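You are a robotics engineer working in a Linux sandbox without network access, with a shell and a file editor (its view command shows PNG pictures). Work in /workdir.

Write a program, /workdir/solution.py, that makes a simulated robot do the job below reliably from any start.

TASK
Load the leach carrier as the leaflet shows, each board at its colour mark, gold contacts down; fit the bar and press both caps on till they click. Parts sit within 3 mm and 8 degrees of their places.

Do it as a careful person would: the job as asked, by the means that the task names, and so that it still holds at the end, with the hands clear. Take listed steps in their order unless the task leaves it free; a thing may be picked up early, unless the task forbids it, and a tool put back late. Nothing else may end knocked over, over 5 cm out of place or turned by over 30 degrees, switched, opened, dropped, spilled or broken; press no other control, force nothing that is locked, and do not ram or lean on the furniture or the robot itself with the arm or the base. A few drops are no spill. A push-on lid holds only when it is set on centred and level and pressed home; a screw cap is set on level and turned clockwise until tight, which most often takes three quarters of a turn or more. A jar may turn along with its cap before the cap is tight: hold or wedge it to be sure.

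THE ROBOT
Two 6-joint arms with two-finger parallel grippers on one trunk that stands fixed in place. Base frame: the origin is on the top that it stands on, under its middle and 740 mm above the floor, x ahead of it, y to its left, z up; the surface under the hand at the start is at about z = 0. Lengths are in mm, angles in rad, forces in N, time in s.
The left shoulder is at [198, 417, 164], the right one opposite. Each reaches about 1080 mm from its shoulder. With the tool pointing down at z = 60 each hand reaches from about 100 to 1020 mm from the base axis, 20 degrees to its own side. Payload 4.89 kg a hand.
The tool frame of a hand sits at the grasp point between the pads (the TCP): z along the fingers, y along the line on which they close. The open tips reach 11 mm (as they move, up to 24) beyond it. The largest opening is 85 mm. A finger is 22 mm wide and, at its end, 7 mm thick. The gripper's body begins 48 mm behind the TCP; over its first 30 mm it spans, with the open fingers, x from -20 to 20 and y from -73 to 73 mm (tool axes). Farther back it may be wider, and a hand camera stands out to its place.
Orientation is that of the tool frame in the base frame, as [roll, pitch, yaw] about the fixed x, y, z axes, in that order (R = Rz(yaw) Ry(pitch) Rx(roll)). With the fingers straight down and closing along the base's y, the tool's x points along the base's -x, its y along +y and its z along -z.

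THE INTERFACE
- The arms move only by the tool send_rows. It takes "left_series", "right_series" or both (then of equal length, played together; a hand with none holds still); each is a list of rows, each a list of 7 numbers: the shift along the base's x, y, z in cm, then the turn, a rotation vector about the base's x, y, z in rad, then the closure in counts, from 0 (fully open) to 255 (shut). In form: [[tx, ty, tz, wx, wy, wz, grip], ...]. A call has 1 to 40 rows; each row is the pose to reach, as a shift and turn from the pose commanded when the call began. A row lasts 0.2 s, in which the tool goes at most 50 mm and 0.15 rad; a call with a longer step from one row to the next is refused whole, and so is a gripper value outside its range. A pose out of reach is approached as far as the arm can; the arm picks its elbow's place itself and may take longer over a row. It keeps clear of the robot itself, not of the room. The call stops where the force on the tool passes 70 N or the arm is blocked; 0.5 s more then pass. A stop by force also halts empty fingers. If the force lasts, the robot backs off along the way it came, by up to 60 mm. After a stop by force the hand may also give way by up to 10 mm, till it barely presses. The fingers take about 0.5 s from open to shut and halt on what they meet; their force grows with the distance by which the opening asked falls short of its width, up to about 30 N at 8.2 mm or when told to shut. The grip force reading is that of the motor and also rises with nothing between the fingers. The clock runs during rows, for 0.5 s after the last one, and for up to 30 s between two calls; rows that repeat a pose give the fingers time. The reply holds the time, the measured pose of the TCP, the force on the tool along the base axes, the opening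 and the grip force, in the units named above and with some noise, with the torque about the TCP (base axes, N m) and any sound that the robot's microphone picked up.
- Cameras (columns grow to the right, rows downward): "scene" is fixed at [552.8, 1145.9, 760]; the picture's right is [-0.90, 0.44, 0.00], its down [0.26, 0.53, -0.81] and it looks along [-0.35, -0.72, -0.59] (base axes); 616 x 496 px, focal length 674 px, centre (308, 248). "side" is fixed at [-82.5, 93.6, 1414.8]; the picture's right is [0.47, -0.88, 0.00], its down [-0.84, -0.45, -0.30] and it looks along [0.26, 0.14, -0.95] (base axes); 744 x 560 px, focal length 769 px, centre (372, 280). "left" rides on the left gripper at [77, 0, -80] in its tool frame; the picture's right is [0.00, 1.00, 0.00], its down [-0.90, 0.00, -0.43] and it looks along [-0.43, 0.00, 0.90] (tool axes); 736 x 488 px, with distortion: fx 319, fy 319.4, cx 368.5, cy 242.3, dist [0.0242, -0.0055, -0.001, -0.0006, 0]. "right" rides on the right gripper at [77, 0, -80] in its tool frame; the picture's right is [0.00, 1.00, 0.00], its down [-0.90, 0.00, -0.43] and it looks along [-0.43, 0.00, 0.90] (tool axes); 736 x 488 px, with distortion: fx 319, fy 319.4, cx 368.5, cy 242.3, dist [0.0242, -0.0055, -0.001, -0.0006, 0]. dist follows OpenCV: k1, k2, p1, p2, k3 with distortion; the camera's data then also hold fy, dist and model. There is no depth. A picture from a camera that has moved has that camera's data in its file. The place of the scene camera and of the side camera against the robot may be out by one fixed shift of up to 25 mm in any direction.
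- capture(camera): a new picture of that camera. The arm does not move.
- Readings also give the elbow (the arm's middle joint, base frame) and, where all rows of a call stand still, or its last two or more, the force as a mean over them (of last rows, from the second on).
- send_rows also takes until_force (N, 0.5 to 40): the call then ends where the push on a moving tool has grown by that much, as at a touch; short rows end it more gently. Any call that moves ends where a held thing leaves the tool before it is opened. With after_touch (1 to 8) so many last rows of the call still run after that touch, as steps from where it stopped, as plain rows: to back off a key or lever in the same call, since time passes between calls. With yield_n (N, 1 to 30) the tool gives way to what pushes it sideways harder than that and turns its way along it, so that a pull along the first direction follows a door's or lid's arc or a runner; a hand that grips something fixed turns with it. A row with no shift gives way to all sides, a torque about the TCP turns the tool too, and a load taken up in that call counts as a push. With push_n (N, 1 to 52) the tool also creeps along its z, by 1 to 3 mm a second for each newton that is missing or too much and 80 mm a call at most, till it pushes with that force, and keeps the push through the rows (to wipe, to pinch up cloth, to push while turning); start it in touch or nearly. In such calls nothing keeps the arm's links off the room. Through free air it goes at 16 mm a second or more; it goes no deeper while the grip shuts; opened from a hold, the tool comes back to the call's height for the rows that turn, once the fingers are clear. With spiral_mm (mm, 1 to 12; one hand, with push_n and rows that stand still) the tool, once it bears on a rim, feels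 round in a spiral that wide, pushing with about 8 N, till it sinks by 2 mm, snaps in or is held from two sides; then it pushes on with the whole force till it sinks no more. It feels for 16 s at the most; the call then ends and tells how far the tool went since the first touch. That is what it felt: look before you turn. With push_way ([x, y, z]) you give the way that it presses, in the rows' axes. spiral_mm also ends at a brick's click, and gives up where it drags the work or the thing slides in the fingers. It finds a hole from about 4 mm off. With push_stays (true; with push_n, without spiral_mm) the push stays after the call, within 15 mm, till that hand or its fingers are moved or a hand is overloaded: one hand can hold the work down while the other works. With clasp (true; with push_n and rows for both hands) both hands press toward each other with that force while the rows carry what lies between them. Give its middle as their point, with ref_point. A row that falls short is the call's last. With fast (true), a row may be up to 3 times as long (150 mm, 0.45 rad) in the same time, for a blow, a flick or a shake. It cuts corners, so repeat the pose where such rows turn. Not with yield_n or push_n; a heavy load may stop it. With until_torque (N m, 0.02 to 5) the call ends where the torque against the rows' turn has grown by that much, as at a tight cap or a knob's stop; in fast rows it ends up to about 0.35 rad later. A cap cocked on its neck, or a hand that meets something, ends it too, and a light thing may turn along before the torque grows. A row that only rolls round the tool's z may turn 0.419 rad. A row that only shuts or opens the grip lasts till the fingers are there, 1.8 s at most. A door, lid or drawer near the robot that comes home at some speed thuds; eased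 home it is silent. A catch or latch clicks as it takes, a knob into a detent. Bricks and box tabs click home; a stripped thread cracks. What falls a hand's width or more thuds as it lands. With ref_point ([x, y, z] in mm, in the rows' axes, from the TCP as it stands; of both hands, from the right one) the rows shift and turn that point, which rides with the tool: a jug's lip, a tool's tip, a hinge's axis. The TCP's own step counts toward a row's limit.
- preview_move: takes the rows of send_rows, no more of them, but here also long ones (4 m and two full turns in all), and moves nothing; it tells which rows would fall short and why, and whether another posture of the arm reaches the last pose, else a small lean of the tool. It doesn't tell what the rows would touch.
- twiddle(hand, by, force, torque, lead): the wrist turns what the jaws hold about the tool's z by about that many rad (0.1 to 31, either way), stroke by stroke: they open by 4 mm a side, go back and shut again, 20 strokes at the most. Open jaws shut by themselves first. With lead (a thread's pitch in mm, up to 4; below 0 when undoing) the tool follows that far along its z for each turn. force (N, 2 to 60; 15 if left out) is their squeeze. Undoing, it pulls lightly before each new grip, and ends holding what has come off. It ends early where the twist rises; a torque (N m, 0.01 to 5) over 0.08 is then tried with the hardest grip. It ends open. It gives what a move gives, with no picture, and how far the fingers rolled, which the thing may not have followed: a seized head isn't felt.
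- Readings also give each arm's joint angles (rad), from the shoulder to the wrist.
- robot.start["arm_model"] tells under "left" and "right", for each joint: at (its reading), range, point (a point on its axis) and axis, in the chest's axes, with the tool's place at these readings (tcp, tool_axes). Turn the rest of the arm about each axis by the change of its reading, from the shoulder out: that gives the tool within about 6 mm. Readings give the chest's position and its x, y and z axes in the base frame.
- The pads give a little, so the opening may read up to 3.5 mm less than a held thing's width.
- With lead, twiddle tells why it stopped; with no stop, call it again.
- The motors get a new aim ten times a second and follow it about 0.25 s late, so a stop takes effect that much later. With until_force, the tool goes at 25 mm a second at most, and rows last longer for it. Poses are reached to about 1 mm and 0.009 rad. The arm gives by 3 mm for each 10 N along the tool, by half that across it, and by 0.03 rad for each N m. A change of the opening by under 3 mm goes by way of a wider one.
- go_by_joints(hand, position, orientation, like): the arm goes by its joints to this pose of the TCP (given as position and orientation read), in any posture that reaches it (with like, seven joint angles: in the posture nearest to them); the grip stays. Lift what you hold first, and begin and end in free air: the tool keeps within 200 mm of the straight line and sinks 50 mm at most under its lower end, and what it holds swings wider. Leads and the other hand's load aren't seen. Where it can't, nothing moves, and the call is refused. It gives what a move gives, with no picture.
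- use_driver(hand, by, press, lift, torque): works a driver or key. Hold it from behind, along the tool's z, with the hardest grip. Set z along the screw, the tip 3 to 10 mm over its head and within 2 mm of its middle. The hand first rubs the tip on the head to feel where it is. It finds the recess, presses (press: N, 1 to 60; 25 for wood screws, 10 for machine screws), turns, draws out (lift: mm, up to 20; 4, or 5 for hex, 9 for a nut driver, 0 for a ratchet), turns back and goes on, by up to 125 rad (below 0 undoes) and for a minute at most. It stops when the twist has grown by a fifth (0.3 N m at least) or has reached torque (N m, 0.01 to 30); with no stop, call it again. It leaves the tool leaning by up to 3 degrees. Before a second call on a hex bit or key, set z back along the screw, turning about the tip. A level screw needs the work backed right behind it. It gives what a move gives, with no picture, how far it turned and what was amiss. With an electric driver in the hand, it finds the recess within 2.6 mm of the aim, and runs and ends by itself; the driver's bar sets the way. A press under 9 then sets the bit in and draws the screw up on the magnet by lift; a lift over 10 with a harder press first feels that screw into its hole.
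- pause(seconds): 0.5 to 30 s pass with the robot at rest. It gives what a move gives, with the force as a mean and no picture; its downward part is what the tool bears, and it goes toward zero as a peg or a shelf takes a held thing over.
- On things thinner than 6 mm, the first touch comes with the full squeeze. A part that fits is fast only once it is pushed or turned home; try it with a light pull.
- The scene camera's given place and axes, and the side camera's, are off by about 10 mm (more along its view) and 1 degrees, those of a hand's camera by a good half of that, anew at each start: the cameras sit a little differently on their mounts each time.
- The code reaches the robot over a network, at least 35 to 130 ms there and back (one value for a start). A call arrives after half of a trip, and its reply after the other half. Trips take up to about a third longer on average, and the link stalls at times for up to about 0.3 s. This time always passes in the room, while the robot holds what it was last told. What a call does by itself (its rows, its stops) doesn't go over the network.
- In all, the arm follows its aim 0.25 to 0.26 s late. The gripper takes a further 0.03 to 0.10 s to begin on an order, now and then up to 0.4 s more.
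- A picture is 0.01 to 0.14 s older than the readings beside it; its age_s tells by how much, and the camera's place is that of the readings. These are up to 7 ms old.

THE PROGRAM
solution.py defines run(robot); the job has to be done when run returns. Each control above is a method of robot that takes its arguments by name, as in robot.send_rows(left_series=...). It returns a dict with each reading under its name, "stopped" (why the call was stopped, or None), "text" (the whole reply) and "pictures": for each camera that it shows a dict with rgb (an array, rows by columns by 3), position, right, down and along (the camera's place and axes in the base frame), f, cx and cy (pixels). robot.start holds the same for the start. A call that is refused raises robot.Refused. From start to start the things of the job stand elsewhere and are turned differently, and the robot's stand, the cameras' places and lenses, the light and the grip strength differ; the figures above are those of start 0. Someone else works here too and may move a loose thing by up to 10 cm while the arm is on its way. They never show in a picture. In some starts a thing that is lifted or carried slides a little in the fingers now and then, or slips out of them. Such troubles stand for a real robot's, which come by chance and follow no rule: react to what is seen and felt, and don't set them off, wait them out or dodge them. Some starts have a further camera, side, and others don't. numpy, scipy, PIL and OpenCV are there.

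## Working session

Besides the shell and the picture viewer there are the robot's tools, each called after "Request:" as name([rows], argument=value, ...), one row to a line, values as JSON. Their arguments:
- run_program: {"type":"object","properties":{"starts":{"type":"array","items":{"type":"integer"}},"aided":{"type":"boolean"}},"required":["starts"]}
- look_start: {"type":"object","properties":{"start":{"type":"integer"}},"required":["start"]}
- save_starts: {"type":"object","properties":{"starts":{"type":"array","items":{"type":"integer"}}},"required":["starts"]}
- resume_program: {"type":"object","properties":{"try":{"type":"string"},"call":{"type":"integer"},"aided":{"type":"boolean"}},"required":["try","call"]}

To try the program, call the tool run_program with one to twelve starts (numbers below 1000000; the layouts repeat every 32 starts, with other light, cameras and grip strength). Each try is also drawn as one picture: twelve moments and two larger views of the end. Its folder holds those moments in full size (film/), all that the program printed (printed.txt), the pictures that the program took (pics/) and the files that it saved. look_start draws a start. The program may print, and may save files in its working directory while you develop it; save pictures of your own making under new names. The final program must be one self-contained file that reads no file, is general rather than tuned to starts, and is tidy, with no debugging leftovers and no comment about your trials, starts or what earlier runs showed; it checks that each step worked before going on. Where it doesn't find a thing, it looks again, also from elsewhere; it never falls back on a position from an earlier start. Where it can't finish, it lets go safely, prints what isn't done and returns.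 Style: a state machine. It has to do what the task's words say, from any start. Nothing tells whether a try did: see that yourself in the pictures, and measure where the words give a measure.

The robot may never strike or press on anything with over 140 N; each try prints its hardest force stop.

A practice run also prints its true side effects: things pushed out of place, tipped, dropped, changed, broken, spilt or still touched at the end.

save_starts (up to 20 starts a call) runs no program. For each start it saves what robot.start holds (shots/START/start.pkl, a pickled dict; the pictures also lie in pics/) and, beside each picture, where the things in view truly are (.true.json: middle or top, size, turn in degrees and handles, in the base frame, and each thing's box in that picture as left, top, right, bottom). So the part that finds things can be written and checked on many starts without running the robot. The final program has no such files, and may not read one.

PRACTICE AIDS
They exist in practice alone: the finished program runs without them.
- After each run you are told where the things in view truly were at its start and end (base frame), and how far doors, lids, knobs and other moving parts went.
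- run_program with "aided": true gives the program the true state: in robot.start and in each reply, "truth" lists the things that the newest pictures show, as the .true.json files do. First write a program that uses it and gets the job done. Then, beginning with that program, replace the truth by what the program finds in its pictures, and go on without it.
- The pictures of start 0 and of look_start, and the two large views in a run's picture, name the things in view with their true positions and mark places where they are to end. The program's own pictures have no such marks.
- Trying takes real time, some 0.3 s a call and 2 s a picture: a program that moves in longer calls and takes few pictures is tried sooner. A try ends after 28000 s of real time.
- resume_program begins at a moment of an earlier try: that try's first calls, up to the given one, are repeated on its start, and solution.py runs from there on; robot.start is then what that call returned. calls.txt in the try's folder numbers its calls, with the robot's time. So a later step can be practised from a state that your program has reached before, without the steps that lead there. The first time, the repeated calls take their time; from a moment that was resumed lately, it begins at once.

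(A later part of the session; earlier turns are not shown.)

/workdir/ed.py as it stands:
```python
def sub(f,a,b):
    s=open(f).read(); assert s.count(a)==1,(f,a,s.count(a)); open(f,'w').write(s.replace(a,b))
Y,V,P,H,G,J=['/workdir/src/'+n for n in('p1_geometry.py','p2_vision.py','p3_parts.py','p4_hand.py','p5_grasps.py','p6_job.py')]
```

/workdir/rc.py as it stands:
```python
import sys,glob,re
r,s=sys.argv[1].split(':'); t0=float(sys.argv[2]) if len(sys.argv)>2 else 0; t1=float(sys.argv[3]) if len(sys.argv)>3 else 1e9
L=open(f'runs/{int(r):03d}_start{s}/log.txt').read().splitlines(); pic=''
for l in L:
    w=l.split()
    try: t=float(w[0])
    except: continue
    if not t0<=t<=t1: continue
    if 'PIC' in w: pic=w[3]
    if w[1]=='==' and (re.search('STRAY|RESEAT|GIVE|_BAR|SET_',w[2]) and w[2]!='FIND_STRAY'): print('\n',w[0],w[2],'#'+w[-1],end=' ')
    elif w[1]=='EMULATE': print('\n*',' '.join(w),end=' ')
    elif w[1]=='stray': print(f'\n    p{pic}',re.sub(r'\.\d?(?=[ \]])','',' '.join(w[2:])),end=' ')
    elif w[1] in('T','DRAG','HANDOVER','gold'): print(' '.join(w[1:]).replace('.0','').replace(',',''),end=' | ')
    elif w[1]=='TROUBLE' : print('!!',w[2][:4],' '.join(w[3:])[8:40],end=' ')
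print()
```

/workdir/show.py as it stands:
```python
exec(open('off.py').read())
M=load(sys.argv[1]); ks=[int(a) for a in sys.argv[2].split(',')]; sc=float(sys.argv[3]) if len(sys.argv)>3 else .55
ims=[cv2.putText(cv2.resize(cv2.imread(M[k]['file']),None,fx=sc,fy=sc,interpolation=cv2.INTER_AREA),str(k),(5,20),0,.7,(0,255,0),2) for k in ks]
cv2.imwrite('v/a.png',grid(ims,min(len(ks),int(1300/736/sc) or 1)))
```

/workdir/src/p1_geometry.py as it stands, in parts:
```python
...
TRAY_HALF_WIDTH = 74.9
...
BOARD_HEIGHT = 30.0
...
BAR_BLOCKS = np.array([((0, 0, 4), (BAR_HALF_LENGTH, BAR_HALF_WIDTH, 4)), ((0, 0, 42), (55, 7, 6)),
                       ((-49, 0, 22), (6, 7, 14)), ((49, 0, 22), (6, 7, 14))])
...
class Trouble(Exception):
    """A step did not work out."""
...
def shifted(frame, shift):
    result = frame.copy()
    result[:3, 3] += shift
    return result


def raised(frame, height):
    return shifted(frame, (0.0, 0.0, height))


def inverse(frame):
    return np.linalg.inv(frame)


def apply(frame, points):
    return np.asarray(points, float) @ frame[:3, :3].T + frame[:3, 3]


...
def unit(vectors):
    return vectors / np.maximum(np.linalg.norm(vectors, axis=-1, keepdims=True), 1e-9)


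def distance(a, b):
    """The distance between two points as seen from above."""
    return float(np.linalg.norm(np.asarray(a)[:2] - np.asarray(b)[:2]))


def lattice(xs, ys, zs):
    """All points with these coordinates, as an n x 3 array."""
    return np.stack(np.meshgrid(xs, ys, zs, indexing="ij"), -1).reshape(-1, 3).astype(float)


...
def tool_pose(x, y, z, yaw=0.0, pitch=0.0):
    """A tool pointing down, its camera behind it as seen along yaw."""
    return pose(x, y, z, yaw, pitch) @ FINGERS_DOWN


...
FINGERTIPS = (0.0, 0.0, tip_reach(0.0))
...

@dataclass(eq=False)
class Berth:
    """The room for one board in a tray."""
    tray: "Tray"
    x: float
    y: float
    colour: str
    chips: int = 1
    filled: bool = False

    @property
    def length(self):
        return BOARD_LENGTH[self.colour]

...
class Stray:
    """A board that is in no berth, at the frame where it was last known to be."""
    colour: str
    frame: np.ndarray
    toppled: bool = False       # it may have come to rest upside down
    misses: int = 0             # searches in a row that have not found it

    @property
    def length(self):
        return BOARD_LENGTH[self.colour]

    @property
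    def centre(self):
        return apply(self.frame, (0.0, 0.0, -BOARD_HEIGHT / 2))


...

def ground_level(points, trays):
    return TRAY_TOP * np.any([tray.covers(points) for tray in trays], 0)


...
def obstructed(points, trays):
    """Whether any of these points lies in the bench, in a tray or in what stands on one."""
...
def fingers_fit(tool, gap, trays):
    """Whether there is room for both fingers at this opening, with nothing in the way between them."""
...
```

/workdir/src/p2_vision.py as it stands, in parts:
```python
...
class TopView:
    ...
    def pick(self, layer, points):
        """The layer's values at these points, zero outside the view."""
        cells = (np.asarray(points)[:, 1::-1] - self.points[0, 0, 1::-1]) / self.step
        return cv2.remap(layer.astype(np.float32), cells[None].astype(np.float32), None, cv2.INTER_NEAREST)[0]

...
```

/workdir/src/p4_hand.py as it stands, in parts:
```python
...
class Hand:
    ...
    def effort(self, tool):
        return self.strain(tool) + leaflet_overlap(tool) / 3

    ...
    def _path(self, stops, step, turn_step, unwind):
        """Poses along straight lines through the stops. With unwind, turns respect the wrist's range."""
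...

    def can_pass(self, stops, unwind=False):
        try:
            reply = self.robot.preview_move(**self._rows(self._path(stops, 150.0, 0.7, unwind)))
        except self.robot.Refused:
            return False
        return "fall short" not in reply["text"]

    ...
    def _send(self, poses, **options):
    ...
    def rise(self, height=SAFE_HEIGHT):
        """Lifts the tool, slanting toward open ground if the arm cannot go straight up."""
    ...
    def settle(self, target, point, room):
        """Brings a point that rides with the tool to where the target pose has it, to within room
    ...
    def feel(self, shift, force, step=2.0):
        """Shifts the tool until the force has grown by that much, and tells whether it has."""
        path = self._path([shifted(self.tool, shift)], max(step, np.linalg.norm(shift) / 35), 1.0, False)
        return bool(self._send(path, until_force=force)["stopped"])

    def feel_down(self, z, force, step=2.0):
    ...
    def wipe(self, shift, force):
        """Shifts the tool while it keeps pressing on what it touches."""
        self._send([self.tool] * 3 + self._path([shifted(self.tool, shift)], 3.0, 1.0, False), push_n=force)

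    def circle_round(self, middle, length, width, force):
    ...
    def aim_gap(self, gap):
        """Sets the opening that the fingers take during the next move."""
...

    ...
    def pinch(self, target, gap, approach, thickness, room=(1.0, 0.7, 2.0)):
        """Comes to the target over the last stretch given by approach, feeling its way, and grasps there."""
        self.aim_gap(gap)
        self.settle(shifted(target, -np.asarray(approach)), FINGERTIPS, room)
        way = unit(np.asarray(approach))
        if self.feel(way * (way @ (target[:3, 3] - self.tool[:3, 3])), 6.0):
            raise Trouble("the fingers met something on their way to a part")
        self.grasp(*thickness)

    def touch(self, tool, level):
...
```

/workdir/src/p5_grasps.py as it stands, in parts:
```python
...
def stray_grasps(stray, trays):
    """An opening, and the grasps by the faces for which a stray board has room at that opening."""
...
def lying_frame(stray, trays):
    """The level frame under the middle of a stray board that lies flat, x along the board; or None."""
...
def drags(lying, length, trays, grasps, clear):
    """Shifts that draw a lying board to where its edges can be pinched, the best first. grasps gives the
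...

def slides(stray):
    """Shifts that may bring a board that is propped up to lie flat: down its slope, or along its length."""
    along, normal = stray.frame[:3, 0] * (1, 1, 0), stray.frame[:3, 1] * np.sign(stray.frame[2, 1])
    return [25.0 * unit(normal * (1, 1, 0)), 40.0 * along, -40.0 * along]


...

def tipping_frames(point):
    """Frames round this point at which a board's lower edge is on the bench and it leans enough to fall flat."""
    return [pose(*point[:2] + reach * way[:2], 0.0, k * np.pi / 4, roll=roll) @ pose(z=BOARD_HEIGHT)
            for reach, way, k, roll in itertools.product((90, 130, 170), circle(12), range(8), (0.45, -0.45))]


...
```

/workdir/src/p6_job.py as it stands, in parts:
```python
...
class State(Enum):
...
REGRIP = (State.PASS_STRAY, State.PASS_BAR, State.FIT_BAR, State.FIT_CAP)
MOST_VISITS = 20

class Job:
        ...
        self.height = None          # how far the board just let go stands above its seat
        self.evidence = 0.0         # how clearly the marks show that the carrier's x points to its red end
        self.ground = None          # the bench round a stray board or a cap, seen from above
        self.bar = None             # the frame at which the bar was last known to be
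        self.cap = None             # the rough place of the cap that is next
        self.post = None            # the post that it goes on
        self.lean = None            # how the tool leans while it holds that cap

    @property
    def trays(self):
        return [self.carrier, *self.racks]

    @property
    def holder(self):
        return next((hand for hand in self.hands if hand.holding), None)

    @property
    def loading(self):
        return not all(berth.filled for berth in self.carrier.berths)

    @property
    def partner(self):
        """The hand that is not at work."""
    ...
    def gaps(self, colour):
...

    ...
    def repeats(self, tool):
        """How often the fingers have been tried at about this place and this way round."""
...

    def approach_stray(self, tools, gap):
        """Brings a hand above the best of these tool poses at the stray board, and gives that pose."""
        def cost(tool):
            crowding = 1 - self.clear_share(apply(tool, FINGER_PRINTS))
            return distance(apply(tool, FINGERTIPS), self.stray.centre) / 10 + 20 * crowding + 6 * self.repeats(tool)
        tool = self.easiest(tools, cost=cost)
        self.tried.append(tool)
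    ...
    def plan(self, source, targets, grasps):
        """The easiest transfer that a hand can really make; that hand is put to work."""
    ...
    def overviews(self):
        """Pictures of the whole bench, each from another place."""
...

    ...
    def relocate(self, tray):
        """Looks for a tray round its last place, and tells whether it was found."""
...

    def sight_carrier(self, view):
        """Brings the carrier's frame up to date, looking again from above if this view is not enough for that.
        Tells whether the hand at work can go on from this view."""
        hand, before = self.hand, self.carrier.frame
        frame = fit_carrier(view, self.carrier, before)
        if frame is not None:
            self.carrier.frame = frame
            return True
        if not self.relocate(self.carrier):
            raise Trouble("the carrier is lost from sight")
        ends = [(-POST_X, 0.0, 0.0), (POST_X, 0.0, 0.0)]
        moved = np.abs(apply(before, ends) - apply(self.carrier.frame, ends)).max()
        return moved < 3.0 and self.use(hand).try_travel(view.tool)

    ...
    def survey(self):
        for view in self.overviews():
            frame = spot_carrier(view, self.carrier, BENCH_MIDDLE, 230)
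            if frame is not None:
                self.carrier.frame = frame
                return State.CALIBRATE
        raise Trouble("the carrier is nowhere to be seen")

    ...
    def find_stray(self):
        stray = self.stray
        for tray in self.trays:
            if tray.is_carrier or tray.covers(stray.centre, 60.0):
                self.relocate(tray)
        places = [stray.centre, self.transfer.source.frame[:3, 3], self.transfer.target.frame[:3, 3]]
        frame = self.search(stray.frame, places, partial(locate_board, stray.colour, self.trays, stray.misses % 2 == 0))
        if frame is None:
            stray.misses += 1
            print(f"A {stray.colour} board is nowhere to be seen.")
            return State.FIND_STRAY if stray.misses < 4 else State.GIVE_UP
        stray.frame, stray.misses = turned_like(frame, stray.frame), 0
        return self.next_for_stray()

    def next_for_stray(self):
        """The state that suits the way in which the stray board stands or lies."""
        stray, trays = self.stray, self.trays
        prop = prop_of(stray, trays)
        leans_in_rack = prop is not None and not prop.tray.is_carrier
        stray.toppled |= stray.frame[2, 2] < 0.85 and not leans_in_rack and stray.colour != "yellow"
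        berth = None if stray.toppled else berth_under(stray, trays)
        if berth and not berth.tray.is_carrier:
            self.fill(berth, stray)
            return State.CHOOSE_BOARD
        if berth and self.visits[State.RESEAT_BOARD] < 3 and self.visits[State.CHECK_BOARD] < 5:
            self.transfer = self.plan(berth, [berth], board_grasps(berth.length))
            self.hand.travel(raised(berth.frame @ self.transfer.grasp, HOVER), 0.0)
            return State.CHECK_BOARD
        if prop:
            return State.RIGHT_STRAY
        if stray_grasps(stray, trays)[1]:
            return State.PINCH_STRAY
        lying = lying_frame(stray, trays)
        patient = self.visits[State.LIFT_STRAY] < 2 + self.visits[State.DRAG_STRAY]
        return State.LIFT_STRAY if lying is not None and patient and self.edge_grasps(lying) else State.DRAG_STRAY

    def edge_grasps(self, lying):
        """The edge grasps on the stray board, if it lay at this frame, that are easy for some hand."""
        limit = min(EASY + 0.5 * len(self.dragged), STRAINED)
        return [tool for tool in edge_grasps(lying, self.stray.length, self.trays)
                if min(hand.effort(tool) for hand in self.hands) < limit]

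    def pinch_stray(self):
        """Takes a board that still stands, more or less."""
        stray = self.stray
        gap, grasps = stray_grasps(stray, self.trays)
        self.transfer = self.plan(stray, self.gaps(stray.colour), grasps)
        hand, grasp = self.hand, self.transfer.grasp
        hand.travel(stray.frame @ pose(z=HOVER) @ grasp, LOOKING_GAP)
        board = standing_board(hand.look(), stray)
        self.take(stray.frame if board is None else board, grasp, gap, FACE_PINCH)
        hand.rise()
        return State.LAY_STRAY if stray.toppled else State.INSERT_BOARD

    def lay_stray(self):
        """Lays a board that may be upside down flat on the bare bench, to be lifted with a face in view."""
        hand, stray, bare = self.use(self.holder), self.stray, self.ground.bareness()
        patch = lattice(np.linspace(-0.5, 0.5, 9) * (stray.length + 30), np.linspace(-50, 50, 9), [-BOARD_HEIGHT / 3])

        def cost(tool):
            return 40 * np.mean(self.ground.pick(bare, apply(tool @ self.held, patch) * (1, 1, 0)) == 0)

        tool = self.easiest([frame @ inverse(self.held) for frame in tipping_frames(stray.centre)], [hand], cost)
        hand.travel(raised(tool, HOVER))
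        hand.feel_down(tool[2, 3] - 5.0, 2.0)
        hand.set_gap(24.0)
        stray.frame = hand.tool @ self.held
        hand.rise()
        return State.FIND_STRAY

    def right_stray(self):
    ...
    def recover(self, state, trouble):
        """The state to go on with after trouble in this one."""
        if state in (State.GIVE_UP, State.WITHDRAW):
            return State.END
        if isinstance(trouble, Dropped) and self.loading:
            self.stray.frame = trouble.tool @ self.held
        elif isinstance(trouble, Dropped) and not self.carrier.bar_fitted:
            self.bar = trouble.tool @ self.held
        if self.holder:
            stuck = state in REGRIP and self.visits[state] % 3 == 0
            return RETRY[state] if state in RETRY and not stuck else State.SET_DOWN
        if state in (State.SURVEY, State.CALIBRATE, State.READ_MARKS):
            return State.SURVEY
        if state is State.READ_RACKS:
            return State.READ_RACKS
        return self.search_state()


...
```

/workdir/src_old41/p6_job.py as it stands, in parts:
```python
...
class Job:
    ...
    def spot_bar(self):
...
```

```bash
cd /workdir && python3 rc.py 46:126 380 1300 | cut -c1-190 | head -40; echo; python3 rc.py 46:139 780 1600 | cut -c1-190 | head -60
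```

```text
T green [220 146 18] 115 90 [17 19] | 
 381.2 INSPECT_STRAY #214 gold [ 0.6 -0.19] | T green [221 148 94] 117 90 [93 96] | 
 381.2 PASS_STRAY #215 HANDOVER right [370. -60. 135.] [-0. -0. 8.] 0.1 | 
* 436.2 EMULATE drop green !! PICK 'a part slipped out of the finge 
    p49 [339 344 19] [91 0 11] 2.58 2.98 T green [337 345 18] 11 90 [17 19] | 
 463.3 LIFT_STRAY #273 T green [337 345 18] 11 90 [17 19] | 
 478.8 INSPECT_STRAY #280 gold [ 0.42 -0.19] | T green [338 342 88] 12 90 [87 89] | 
 478.8 PASS_STRAY #281 HANDOVER left [290. 120. 135.] [33. -0. 8.] 0.8 | 
* 532.7 EMULATE carrier green !! PICK 'a part slipped out of the finge 
    p58 [155 158 34] [ -0 0 -66] 0.57 1.15 T green [155 158 32] 113 0 [17 47] | 
 558.4 PINCH_STRAY #336 
* 601.7 EMULATE way blue !! PICK 'a part slipped out of the finge 
    p66 [213 227 19] [-87 0 -70] 2.72 2.99 T blue l [211 226 18] 110 90 [17 19] | 
 630.2 DRAG_STRAY #388 DRAG [ 36. -102. 0.] | !! DRAG 'the rows must be a list of 1 to 
    p70 [212 226 20] [ 94 -0 -71 ] 2.53 3.0 T blue l [210 226 18] 110 90 [17 19] | 
 663.0 DRAG_STRAY #408 DRAG [-24. -8. 0.] | 
    p74 [188 219 19] [-86 0 -69] 2.62 2.99 T blue l [185 218 18] 110 90 [17 19] | 
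 704.9 DRAG_STRAY #429 DRAG [ 40. -109. 0.] | !! DRAG 'the rows must be a list of 1 to 
    p78 [187 220 19] [-86 -0 -70] 2.57 2.99 T blue l [185 219 18] 110 90 [17 19] | 
 737.4 DRAG_STRAY #449 DRAG [-24. -7. 0.] | 
    p82 [166 215 20] [ 87 -0 -66] 2.56 2.92 T blue l [164 213 18] 115 90 [17 19] | 
 779.3 DRAG_STRAY #470 DRAG [ 49. -110. 0.] | !! DRAG 'the rows must be a list of 1 to 
    p86 [167 215 20] [ 87 -1 -65] 2.38 2.94 T blue l [165 213 18] 115 90 [17 19] | 
 817.1 DRAG_STRAY #491 DRAG [ 49. -109. 0.] | !! DRAG 'the rows must be a list of 1 to 
    p90 [167 216 20] [ 85 -1 -65] 2.42 3.01 T blue l [165 214 18] 115 90 [17 19] | 
 850.3 DRAG_STRAY #511 DRAG [20. 16. 0.] | 
    p94 [187 232 19] [ 93 -0 -66] 2.49 2.99 T blue l [185 230 18] 114 90 [17 19] | 
 892.1 DRAG_STRAY #532 DRAG [-7. -3. 0.] | 
    p98 [180 229 19] [-86 -0 -66] 2.52 2.99 T blue l [178 228 18] 114 90 [17 19] | 
 932.8 LIFT_STRAY #553 !! LIFT 'no hand reaches a part') 
    p102 [180 229 20 ] [-86 -0 -66] 2.53 3.0 T blue l [178 228 18] 114 90 [17 19] | 
 957.2 LIFT_STRAY #569 !! LIFT 'no hand reaches a part') 
    p106 [180 229 19] [-87 -0 -66] 2.54 2.98 T blue l [178 228 18] 114 90 [17 19] | 
 981.2 LIFT_STRAY #585 !! LIFT 'no hand reaches a part') 
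    p110 [180 230 20 ] [-86 -0 -66] 2.53 3.0 T blue l [178 228 18] 114 90 [17 19] | 
 1005.2 LIFT_STRAY #601 !! LIFT 'no hand reaches a part') 
    p114 [180 229 20 ] [-86 -0 -66] 2.51 3.0 T blue l [178 228 18] 114 90 [17 19] | 
 1029.9 LIFT_STRAY #617 !! LIFT 'no hand reaches a part') 
    p118 [180 229 20] [-85 -0 -66] 2.54 3.0 T blue l [178 228 18] 114 90 [17 19] | 
 1054.3 LIFT_STRAY #633 !! LIFT 'no hand reaches a part') 


* 814.6 EMULATE drop blue !! PICK 'a part slipped out of the finge 
    p101 [221 -58 28] [-23 -0 -23] 1.19 1.42 T blue l [219 -61 27] -24 21 [13 42] | T red de [323 335 27] 2 3 [8 45] | 
 840.4 PINCH_STRAY #566 
* 882.7 EMULATE way blue !! PICK 'a part slipped out of the finge 
    p109 [216 156 28] [ 99 -12 17 ] 2 2.95 
    p112 [216 156 28] [ 84 -14 14] 2.62 2.98 T blue l [215 154 30] 15 91 [17 42] | T red de [323 335 27] 2 3 [8 45] | 
 918.3 DRAG_STRAY #626 DRAG [-25. 2. 0.] | 
    p116 [213 156 27] [-94 -13 13] 2.42 2.94 T blue l [212 154 29] 14 90 [16 41] | T red de [323 335 27] 2 3 [8 45] | 
 952.0 DRAG_STRAY #645 DRAG [-38. -9. -0.] | 
    p120 [180 149 27] [-92 -14 14] 2.52 2.91 T blue l [178 146 29] 15 90 [16 41] | T red de [323 335 27] 2 3 [8 45] | 
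 988.0 DRAG_STRAY #665 DRAG [-25. -2. 0.] | 
    p124 [176 148 27] [ 86 -13 16 ] 2.31 2.77 T blue l [178 147 29] 15 90 [16 41] | T red de [323 335 27] 2 3 [8 45] | 
 1022.8 DRAG_STRAY #685 DRAG [-37. -11. -0.] | 
    p128 [142 139 27] [-92 -14 18] 2.38 3.0 T blue l [141 136 29] 18 90 [16 41] | T red de [323 335 27] 2 3 [8 45] | 
 1058.0 DRAG_STRAY #704 DRAG [-25. -4. 0.] | 
    p132 [143 139 27] [ 85 -13 17] 2.28 2.94 T blue l [141 136 29] 18 90 [16 41] | T red de [323 335 27] 2 3 [8 45] | 
 1089.8 DRAG_STRAY #722 DRAG [-37. -12. -0.] | 
    p136 [109 129 28] [-94 -14 19] 2.26 2.88 T blue l [109 127 29] 19 90 [16 41] | T red de [323 335 27] 2 3 [8 45] | 
 1122.7 DRAG_STRAY #740 DRAG [-25. -2. 0.] | 
    p140 [110 129 28] [ 87 -15 20] 2.26 2.97 T blue l [109 127 29] 19 90 [16 41] | T red de [323 335 27] 2 3 [8 45] | 
 1153.7 DRAG_STRAY #758 DRAG [-36. -13. -0.] | 
    p144 [ 78 121 28] [ 86 -15 19] 2.31 2.84 T blue l [76 119 29] 19 90 [16 41] | T red de [323 335 27] 2 3 [8 45] | 
 1187.5 DRAG_STRAY #776 DRAG [-25. -3. 0.] | 
    p148 [ 77 121 28] [ 86 -16 18] 2.33 2.99 T blue l [76 119 29] 19 90 [16 41] | T red de [323 335 27] 2 3 [8 45] | 
 1220.6 DRAG_STRAY #794 DRAG [-36. -12. -0.] | 
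    p153 [ 42 113 26] [ 91 -13 26] 2.28 2.77 T blue l [42 111 29] 25 90 [16 41] | T red de [323 335 27] 2 3 [8 45] | 
 1257.2 DRAG_STRAY #815 DRAG [-21. -14. 0.] | 
    p157 [ 43 113 27] [ 87 -14 25] 2.38 2.88 T blue l [42 111 29] 25 90 [16 41] | T red de [323 335 27] 2 3 [8 45] | 
 1293.9 DRAG_STRAY #837 DRAG [-35. -17. -0.] | 
    p162 [ -0 110 26] [ 94 -10 50] 2.28 2.67 T yellow [1 67 32] -41 7 [8 55] | T blue l [1 108 28] 48 90 [15 40] | T red de [323 335 27] 2 3 [8 45] | 
 1334.3 DRAG_STRAY #862 DRAG [ -7. -24. 0.] | 
    p166 [ 0 110 26] [ 85 -11 48] 1 2.77 T yellow [1 67 32] -41 7 [8 55] | T blue l [1 108 28] 48 90 [15 40] | T red de [323 335 27] 2 3 [8 45] | 
 1364.7 DRAG_STRAY #884 DRAG [-26. -29. -0.] | 
    p173 [-48 102 22] [78 -0 68] 1.45 1.91 T yellow [-35 62 32] -13 9 [9 54] | T blue l [-51 99 28] 77 90 [15 40] | T red de [323 335 27] 2 3 [8 45] | 
 1428.3 LIFT_STRAY #949 !! LIFT 'no hand reaches a part') 
    p177 [-51 100 27] [ 86 -14 75] 2.26 2.7 T yellow [-34 62 32] -13 9 [9 55] | T blue l [-51 99 28] 77 90 [15 40] | T red de [323 335 27] 2 3 [8 45] | 
 1444.5 DRAG_STRAY #967 DRAG [-12. -22. 0.] | !! FIND 'the right arm fell short') 
    p186 [-51 100 26] [-98 -8 76] 2.27 2.71 T yellow [-34 62 32] -13 9 [8 55] | T blue l [-51 99 28] 76 90 [15 40] | T red de [323 335 27] 2 3 [8 45] | 
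 1499.7 DRAG_STRAY #1016 DRAG [ -9. -38. -0.] | !! DRAG 'the left arm cannot rise') !! FIND 'the right arm fell short') 
    p193 [-69 81 21] [72 -0 83] 0 0.96 T yellow [-45 50 32] 2 8 [8 56] | T blue l [-71 79 28] 91 90 [15 40] | T red de [323 335 27] 2 3 [8 45] | 
 1561.4 LIFT_STRAY #1101 !! LIFT 'no hand reaches a part') 
```

```bash
cd /workdir && awk '$1>=932 && $1<934' runs/046_start126/log.txt | cut -c1-220 | head -14; python3 rc.py 46:153 1000 1400 | cut -c1-190 | head -24; echo; python3 rc.py 46:146 150 620 | cut -c1-190 | head -34
```

```text
  932.8 #552  mv r 6 [199.8, 238.0, 149.4] F [0.2, -0.3, 0.8] [0.01, 0.01, -0.01] gap 85.2 0.0   
  932.8 #553 PIC 98 right ['views', 'views_around']
  932.8 stray [180.6 229.6  19.8] [-86.5  -0.1 -66.5] 2.52 2.99
  932.8    T blue l [178.0, 228.0, 18.0] 114.0 90 [17.0, 19.0]
  932.8 == LIFT_STRAY after call 553
  932.8 #554 preview right hand would fall short: row 4 (row 4: the arm would meet the other arm; short by 18.0 mm and 0.0 rad; no clear posture reaches the last pose from here; it does with 
  932.8 #555 preview right hand would fall short: row 9 (row 9: the arm would meet the other arm; short by 16.0 mm and 0.0 rad; no clear posture reaches the last pose from here; it does with 
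  932.8 TROUBLE LIFT_STRAY Trouble('no hand reaches a part')
  932.8 == CHOOSE_BOARD after call 555
  932.8 == FIND_STRAY after call 555

    p111 [282 -82 30] [ 0 2 -6] 0.81 1.01 
 1045.8 RESEAT_BOARD #691 
* 1075.2 EMULATE way blue !! PICK 'a part slipped out of the finge 
    p121 [341 -92 19 ] [-88 -0 -33] 2.56 2.98 T blue l [338 -95 18] -35 90 [17 19] | 
 1110.9 LIFT_STRAY #732 T blue l [338 -95 18] -35 90 [17 19] | 
 1126.6 INSPECT_STRAY #740 gold [-0.69 0.28] | T blue l [339 -93 90] -37 90 [89 91] | 
 1126.6 PASS_STRAY #741 HANDOVER right [370. -60. 135.] [-20. -0. 8.] 1.3 | 
* 1197.9 EMULATE carrier blue !! PICK 'a part slipped out of the finge 
    p130 [271 60 31] [-1 3 82] 0.91 1.17 
 1240.7 RESEAT_BOARD #808 
* 1280.1 EMULATE bench red !! PICK 'a part slipped out of the finge 
    p135 [467 56 24 ] [ -2 5 -42] 0.57 0.87 
 1312.6 PINCH_STRAY #850 !! PINC 'the fingers met something on th 
    p140 [466 56 23] [ -1 5 -42] 0.64 0.88 
 1341.2 PINCH_STRAY #870 !! PINC 'the fingers met something on th 
    p145 [466 55 23] [ -1 5 -42] 0.63 0.87 
 1370.0 PINCH_STRAY #890 !! PINC 'the fingers met something on th 
    p150 [466 55 23] [ -1 5 -42] 0.63 0.87 
 1398.8 PINCH_STRAY #910 


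* 150.2 EMULATE None yellow 
* 184.5 EMULATE way green !! PICK 'a part slipped out of the finge 
    p27 [335 350 1] [-86 0 -5] 1 2.58 T green [334 347 1] -6 90 [0 2] | 
 216.8 DRAG_STRAY #142 DRAG [60. -6. 0.] | 
    p32 [393 345 2] [89 0 -5] 1.68 2.58 T green [392 342 1] -6 90 [0 2] | 
 259.0 LIFT_STRAY #164 !! LIFT 'the fingers met something besid 
    p37 [393 345 1] [91 0 -5] 1.69 2.57 T green [392 342 1] -6 90 [0 2] | 
 292.5 LIFT_STRAY #185 !! LIFT 'the fingers met something besid 
    p42 [393 345 2] [-90 0 -5] 1.71 2.58 T green [392 342 1] -6 90 [0 2] | 
 327.2 LIFT_STRAY #208 !! LIFT 'the fingers met something besid 
    p47 [393 345 2 ] [-90 0 -5] 1 2.58 T green [392 342 1] -6 90 [0 2] | 
 359.6 DRAG_STRAY #229 DRAG [ -1. -12. 0.] | 
    p52 [393 340 2 ] [-93 0 -5] 1.69 2.56 T green [391 337 1] -5 90 [0 2] | 
 396.4 LIFT_STRAY #251 !! LIFT 'the fingers met something besid 
    p57 [392 340 2] [86 0 -5] 1 2.57 T green [391 337 1] -5 90 [0 2] | 
 428.9 DRAG_STRAY #272 DRAG [12. -1. 0.] | 
    p61 [403 339 2] [-93 0 -5] 1.71 2.58 T green [401 336 1] -5 90 [0 2] | 
 463.0 LIFT_STRAY #291 !! LIFT 'the fingers met something besid 
    p65 [402 339 2] [-93 0 -5] 1.71 2.57 T green [401 336 1] -5 90 [0 2] | 
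 491.6 DRAG_STRAY #309 DRAG [-12. 1. 0.] | 
    p70 [390 340 1] [-94 0 -5] 1 2.56 T green [389 337 1] -5 90 [0 2] | 
 528.6 LIFT_STRAY #331 !! LIFT 'the fingers met something besid 
    p75 [390 340 2] [87 0 -5 ] 1.57 2.58 T green [389 337 1] -5 90 [0 2] | 
 563.1 DRAG_STRAY #353 DRAG [ 1. 12. 0.] | 
    p80 [393 353 1] [-88 0 -5] 1.76 2.56 T green [392 350 1] -5 90 [0 2] | 
 599.7 LIFT_STRAY #375 !! LIFT 'the fingers met something besid 
```

```bash
cd /workdir && awk '$1>=259 && $1<280' runs/046_start146/log.txt | cut -c1-200 | head -14; python3 show.py 46:146 30,31 0.8; cp v/a.png v/b.png; python3 show.py 46:153 134,136 0.8; python3 -c "
import cv2,numpy as np
cv2.imwrite('v/a.png',np.vstack([cv2.imread('v/b.png'),cv2.imread('v/a.png')]))"; grep -n "passed its limit" -B6 runs/046_start153/log.txt | cut -c1-200 | head -12
```

```text
  259.0 #163  mv l 6 [394.3, 324.0, 150.5] F [0.7, 0.7, 0.2] [0.02, -0.03, -0.02] gap 85.3 0.1   
  259.0 #164 PIC 32 left ['views', 'views_around']
  259.0 stray [393.4 345.7   2.3] [89.   0.  -5.8] 1.68 2.58
  259.0    T green  [392.0, 342.0, 1.0] -6.0 90 [0.0, 2.0]
  259.0 == LIFT_STRAY after call 164
  266.5 #167  mv l 20 [454.4, 340.4, 86.9] F [-0.2, -0.2, 0.7] [0.02, 0.02, -0.01] gap 40.1 0.0   
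  270.2 #168  mv l 14 [454.0, 339.8, 34.2] F [-0.3, 0.2, 2.1] [-0.07, -0.03, -0.01] gap 40.1 0.2 {'until_force': 3.0} stopped in row 14 (left hand): the force on the tool changed by as much as was ask
  270.2 TROUBLE LIFT_STRAY Trouble('the fingers met something beside a fallen board')
  270.2 == CHOOSE_BOARD after call 168
  270.2 == FIND_STRAY after call 168
  271.9 #169  mv l 5 [453.0, 339.6, 116.3] F [-0.1, 0.0, 0.4] [-0.03, -0.03, 0.01] gap 40.1 0.2   
  274.2 #171  mv l 8 [360.4, 180.5, 188.0] F [-0.5, 0.3, 0.1] [-0.02, 0.01, 0.0] gap 85.3 0.1   
  274.2 #172 PIC 33 left ['views', 'relocate']
  274.2 spot 1.28 [341.8 182.7] -91.5
1400- 1514.3 == PINCH_STRAY after call 990
1401- 1514.3 PLAN right red [467.  53.] -> 100.0 0.0 cost 0.8 grasp [-33.  -0.   8.] 0.0
1402- 1519.2 #994  mv r 13 [447.6, 71.6, 106.8] F [0.0, 0.1, -0.5] [0.01, 0.02, -0.01] gap 30.3 0.0   
1403- 1519.2 #995 PIC 171 right ['pinch_stray', 'run']
1404- 1519.2 top edge 1.0 [-1.2 -1.2]
1405- 1519.2 top end -18.0
1406: 1520.2 #996  mv r 4 [445.9, 72.5, 73.6] F [-1.0, 0.5, 1.2] [-0.01, -0.01, -0.02] gap 14.4 0.1  stopped in row 3 (right hand): the force on the tool passed its limit at 70 N (the readings are fro
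1407: 1520.2 TROUBLE PINCH_STRAY Trouble('the right arm was stopped: stopped in row 3 (right hand): the force on the tool passed its limit at 70 N (the readings are from after the stop); the commanded
--
1422- 1541.5 == PINCH_STRAY after call 1009
1423- 1541.5 PLAN right red [467.  53.] -> 100.0 0.0 cost 0.8 grasp [-33.  -0.   8.] 0.0
1424- 1546.5 #1013  mv r 13 [447.7, 71.8, 107.5] F [-0.1, -0.4, 0.2] [0.04, -0.02, 0.03] gap 30.3 0.0   
```

View /workdir/v/a.png

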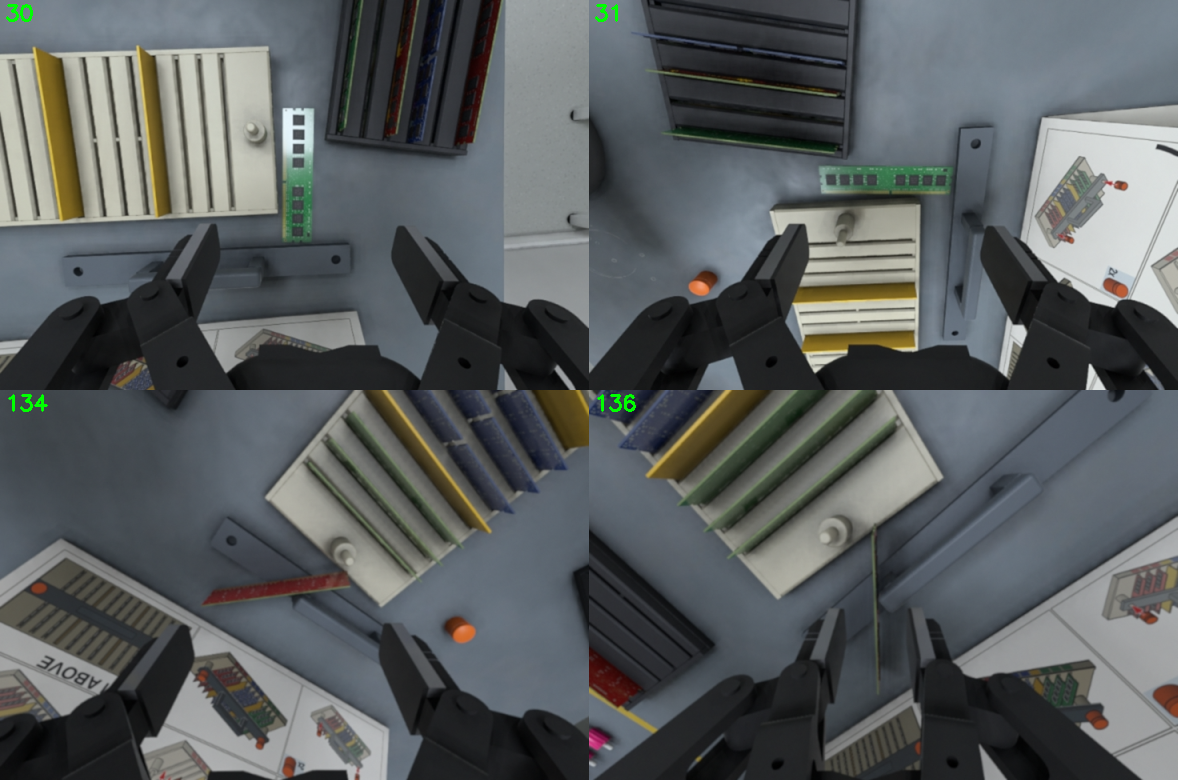

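```bash
cd /workdir && python3 - <<'E'
from ed import *
sub(Y,'''    misses: int = 0             # searches in a row that have not found it
''','''    misses: int = 0             # searches in a row that have not found it
    attempts: int = 0           # tries to take it where it is now
''')
sub(Y,'''def ground_level(points, trays):''','''@dataclass
class LooseBar:
    """The bar on the bench. It is in the fingers' way like a tray, but offers no floor."""
    frame: np.ndarray

    def covers(self, points):
        return np.zeros(np.shape(points)[:-1], bool)

    def blocks(self):
        return [(middle - half - (3, 3, 0), middle + half + (3, 3, 0)) for middle, half in BAR_BLOCKS]


def ground_level(points, trays):''')
sub(H,'''        self._send([self.tool] * 3 + self._path([shifted(self.tool, shift)], 3.0, 1.0, False), push_n=force)
''','''        self._send([self.tool] * 3 + self._line(shift, 3.0), push_n=force)
''')
sub(H,'''        path = self._path([shifted(self.tool, shift)], max(step, np.linalg.norm(shift) / 35), 1.0, False)
        return bool(self._send(path, until_force=force)["stopped"])
''','''        return bool(self._send(self._line(shift, step), until_force=force)["stopped"])
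''')
sub(H,'''    def can_pass(self, stops''','''    def _line(self, shift, step):
        """Poses along a shift of the tool, with longer steps than these if one call needs that."""
        return self._path([shifted(self.tool, shift)], max(step, np.linalg.norm(shift) / 35), 1.0, False)

    def can_pass(self, stops''')
sub(H,'''        """Comes to the target over the last stretch given by approach, feeling its way, and grasps there."""
        self.aim_gap(gap)
        self.settle(shifted(target, -np.asarray(approach)), FINGERTIPS, room)
        way = unit(np.asarray(approach))
        if self.feel(way * (way @ (target[:3, 3] - self.tool[:3, 3])), 6.0):
            raise Trouble("the fingers met something on their way to a part")
        self.grasp(*thickness)
''','''        """Feels its way to the target, the last stretch being given by approach, and grasps there."""
        start, way = shifted(target, -np.asarray(approach)), unit(np.asarray(approach))
        self.aim_gap(gap)
        met = self.feel(start[:3, 3] - self.tool[:3, 3], 6.0, 5.0)
        if not met:
            self.settle(start, FINGERTIPS, room)
            met = self.feel(way * (way @ (target[:3, 3] - self.tool[:3, 3])), 6.0)
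        if met:
            raise Trouble("the fingers met something on their way to a part")
        self.grasp(*thickness)
''')
old=open(G).read(); a=old.index("def slides(stray):"); b=old.index("def tipping_frames")
sub(G,old[a:b],'''def slides(stray, trays, clear):
    """Shifts that may free a board that is propped up or hemmed in, the best first: off a tray along its
    slots, where no other board bars the way; on the bench, down its slope or along its length."""
    along, normal = stray.frame[:3, 0] * (1, 1, 0), stray.frame[:3, 1] * np.sign(stray.frame[2, 1])
    downhill = 30.0 * unit(normal * (1, 1, 0))
    tray = next((tray for tray in trays if tray.covers(stray.centre)), None)
    if tray is None:
        return [downhill, 40.0 * along, -40.0 * along]

    def cost(shift):
        landing = apply(stray.frame, board_patch(stray.length)) * (1, 1, 0) + shift
        return np.linalg.norm(shift) + 250 * (1 - clear(landing))

    y = apply(inverse(tray.frame), stray.centre)[1]
    return [*sorted(((side * (TRAY_HALF_WIDTH + 15.0) - y) * tray.frame[:3, 1] for side in (-1, 1)), key=cost), downhill]


def board_patch(length):
    """Points that cover a board, in its frame."""
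    return lattice(np.linspace(-length / 2, length / 2, 12), [0.0], np.linspace(-BOARD_HEIGHT, 0.0, 4))


def pressing_tools(stray, shift, trays):
    """Tool poses with room to put the shut fingertips on a fallen board's upper face and make this shift."""
    yaw = np.arctan2(stray.frame[1, 0], stray.frame[0, 0])
    xs, zs = stray.length * np.array([0.0, 0.2, -0.2]), [-15.0, -10.0, -20.0, -5.0, -25.0]
    tools = [tool_pose(*spot + FINGERTIPS, yaw + quarter * np.pi / 2)
             for spot in apply(stray.frame, lattice(xs, [0.0], zs)) for quarter in range(4)]
    for share in (0.0, 0.25, 0.5, 0.75, 1.0):
        fitting = [tool for tool in tools if fingers_fit(raised(shifted(tool, share * shift), 3.0), 0.0, trays)]
        tools = fitting or tools
    return tools


''')
sub(J,'''    @property
    def holder(self):''','''    @property
    def obstacles(self):
        """What is known to be in the way of a stray board."""
        return self.trays if self.bar is None else [*self.trays, LooseBar(self.bar)]

    @property
    def holder(self):''')
sub(J,'''    def sight_carrier(self, view):''','''    def sight_bar(self):
        """Notes where the bar lies if an overview shows it, and tells whether one does."""
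        for view in self.overviews():
            frame = spot_bar(view, self.trays)
            if frame is not None:
                self.bar = frame
                return True
        return False

    def sight_carrier(self, view):''')
sub(J,'''        for view in self.overviews():
            frame = spot_bar(view, self.trays)
            if frame is not None:
                self.bar = frame
                return State.PICK_BAR
        self.relocate(self.carrier)''','''        if self.sight_bar():
            return State.PICK_BAR
        self.relocate(self.carrier)''')
sub(J,'''        stray = self.stray
        for tray in self.trays:
            if tray.is_carrier or''','''        stray = self.stray
        if self.visits[State.FIND_STRAY] == 1:
            self.sight_bar()
        for tray in self.trays:
            if tray.is_carrier or''')
sub(J,'''        if prop:
            return State.RIGHT_STRAY
        if stray_grasps(stray, trays)[1]:
            return State.PINCH_STRAY
        lying = lying_frame(stray, trays)
        patient = self.visits[State.LIFT_STRAY] < 2 + self.visits[State.DRAG_STRAY]
        return State.LIFT_STRAY if lying is not None and patient and self.edge_grasps(lying) else State.DRAG_STRAY
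''','''        stray.attempts += 1
        if prop and stray.attempts <= 3:
            return State.RIGHT_STRAY
        if stray_grasps(stray, self.obstacles)[1] and stray.attempts <= 4:
            return State.PINCH_STRAY
        lying = lying_frame(stray, trays)
        if lying is not None and self.edge_grasps(lying) and stray.attempts <= 2:
            return State.LIFT_STRAY
        return State.DRAG_STRAY
''')
sub(J,'''        return [tool for tool in edge_grasps(lying, self.stray.length, self.trays)
                if min(hand.effort(tool) for hand in self.hands) < limit]''','''        return [tool for tool in edge_grasps(lying, self.stray.length, self.obstacles)
                if min(hand.effort(tool) for hand in self.hands) < limit]''')
sub(J,'''        gap, grasps = stray_grasps(stray, self.trays)
        self.transfer = self.plan(stray, self.gaps(stray.colour), grasps)
        hand, grasp = self.hand, self.transfer.grasp
''','''        gap, grasps = stray_grasps(stray, self.obstacles)
        grasps = [(cost + 6 * self.repeats(stray.frame @ grasp), grasp) for cost, grasp in grasps]
        self.transfer = self.plan(stray, self.gaps(stray.colour), grasps)
        hand, grasp = self.hand, self.transfer.grasp
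        self.tried.append(stray.frame @ grasp)
''')
sub(J,'''        def cost(tool):
            return 40 * np.mean(self.ground.pick(bare, apply(tool @ self.held, patch) * (1, 1, 0)) == 0)
''','''        def cost(tool):
            points = apply(tool @ self.held, patch) * (1, 1, 0) + (0, 0, 1.0)
            return 40 * np.mean(self.ground.pick(bare, points) == 0) + 10 * obstructed(points, self.obstacles)
''')
sub(J,'''        stray.frame = hand.tool @ self.held
        hand.rise()
        return State.FIND_STRAY
''','''        stray.frame, stray.attempts = hand.tool @ self.held, 0
        hand.rise()
        return State.FIND_STRAY
''')
sub(J,'''        stray, trays = self.stray, self.trays
        lying = lying_frame(stray, trays)
        shifts = drags(lying, stray.length, trays, self.edge_grasps, self.clear_share) if lying is not None else []
        shifts += slides(stray)
        shift = shifts[sum(distance(place, stray.centre) < 5.0 for place in self.dragged) % len(shifts)]
        self.dragged.append(stray.centre)
        tool, hand = self.approach_stray(pressing_tools(stray, shift, trays), 0.0), self.hand
''','''        stray, obstacles = self.stray, self.obstacles
        lying, shifts = lying_frame(stray, obstacles), slides(stray, obstacles, self.clear_share)
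        if lying is not None and len(self.dragged) % 4 < 3:
            shifts = drags(lying, stray.length, obstacles, self.edge_grasps, self.clear_share) + shifts
        # A tray may slide along with the board, so only a change of place on the nearest tray counts.
        nearest = min(self.trays, key=lambda tray: distance(tray.centre, stray.centre))
        place = apply(inverse(nearest.frame), stray.centre)
        shift = shifts[sum(distance(place, other) < 6.0 for other in self.dragged) % len(shifts)]
        self.dragged.append(place)
        stray.attempts = 0
        tool, hand = self.approach_stray(pressing_tools(stray, shift, obstacles), 0.0), self.hand
''')
sub(J,'''            self.stray.frame = trouble.tool @ self.held
''','''            self.stray.frame, self.stray.attempts = trouble.tool @ self.held, 0
''')
sub(J,"MOST_VISITS = 20","MOST_VISITS = 24")
E
grep -n "self.ground.pick(self.ground.bareness" -B6 -A3 src/p6_job.py; python3 rc.py 46:133 | cut -c1-170 | head -60
```

```text
553-        return State.CHOOSE_BOARD
554-
555-    def clear_share(self, points):
556-        """The share of these points that lies on a tray, on the stray board or on the bare bench."""
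557-        own = np.abs(apply(inverse(self.stray.frame), points)[:, 0]) < self.stray.length / 2 + 5
558-        own &= np.linalg.norm(np.cross(points - self.stray.centre, self.stray.frame[:3, 0]), axis=1) < 22
559:        bare = self.ground.pick(self.ground.bareness(), points) > 0
560-        return np.mean(own | bare | (ground_level(points, self.trays) > 0))
561-
562-    def drag_stray(self):

* 103.7 EMULATE None yellow 
* 141.0 EMULATE None yellow 
* 172.7 EMULATE way green !! PICK 'a part slipped out of the finge 
    p24 [250 160 20] [93 0 95] 2.23 2.98 T green [251 160 18] -85 90 [17 19] | 
 194.5 DRAG_STRAY #127 DRAG [-1. 16. 0.] | 
    p28 [249 173 20] [ 86 0 -85] 2 2.94 T green [251 173 18] -85 90 [17 19] | 
 227.2 LIFT_STRAY #146 T green [251 173 18] -85 90 [17 19] | 
 248.2 INSPECT_STRAY #156 gold [0.64 06] | T green [252 173 96] -86 90 [95 98] | 
 248.2 PASS_STRAY #157 HANDOVER right [370. -60. 135.] [-0. -0. 8.] 0.3 | !! PICK 'the fingers met something on th 
* 311.1 EMULATE drop green !! PICK 'a part slipped out of the finge 
    p39 [350 284 27] [ -0 -0 -25] 0.69 0.9 
* 382.1 EMULATE carrier green !! PICK 'a part slipped out of the finge 
    p47 [287 130 33] [ 0 0 -81] 0.61 1.07 T green [286 129 32] -81 0 [17 47] | 
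 416.8 PINCH_STRAY #278 
* 459.0 EMULATE way blue !! PICK 'a part slipped out of the finge 
    p55 [271 244 17] [ -0 0 -52] 0.63 0.84 T blue l [270 244 15] -52 0 [0 30] | 
 481.3 PINCH_STRAY #328 
* 523.0 EMULATE lean blue !! PICK 'a part slipped out of the finge 
    p64 [406 323 26] [-120 -0 -23] 2.24 2.7 T blue l [406 324 25] -23 52 [14 35] | 
 551.2 RIGHT_STRAY #382 !! RIGH 'the fingers missed a part') 
    p70 [407 323 26] [ 59 -0 -24] 2.24 2.73 T blue l [407 324 25] -24 52 [14 35] | 
 583.6 RIGHT_STRAY #407 !! RIGH 'the fingers missed a part') 
    p76 [407 323 26] [ 60 0 -24] 2.28 2.74 T blue l [407 324 25] -24 54 [15 35] | 
 618.0 RIGHT_STRAY #433 
    p82 [411 334 31] [ 2 0 -24 ] 0.82 1.04 
 696.7 RESEAT_BOARD #491 
 714.3 RESEAT_BOARD #502 
* 745.8 EMULATE carrier blue !! PICK 'a part slipped out of the finge 
    p90 [224 96 35] [ -0 0 -90] 0 1.11 T blue l [224 96 32] -91 0 [17 47] | 
 780.5 PINCH_STRAY #544 
* 829.2 EMULATE drop blue !! PICK 'a part slipped out of the finge 
    p100 [321 -6 26] [ 0 -0 -5] 0.74 0.9 
 983.2 RESEAT_BOARD #703 !! PICK 'a part slipped out of the finge 
    p119 [373 327 29] [ 0 -0 -24] 0 1.0 T red de [372 327 27] -24 3 [8 45] | 
 1035.5 PINCH_STRAY #741 
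 1107.2 SEEK_BAR #795 
 1111.0 PICK_BAR #798 
 1126.0 FIT_BAR #809 
 1143.6 CHECK_BAR #821 
```

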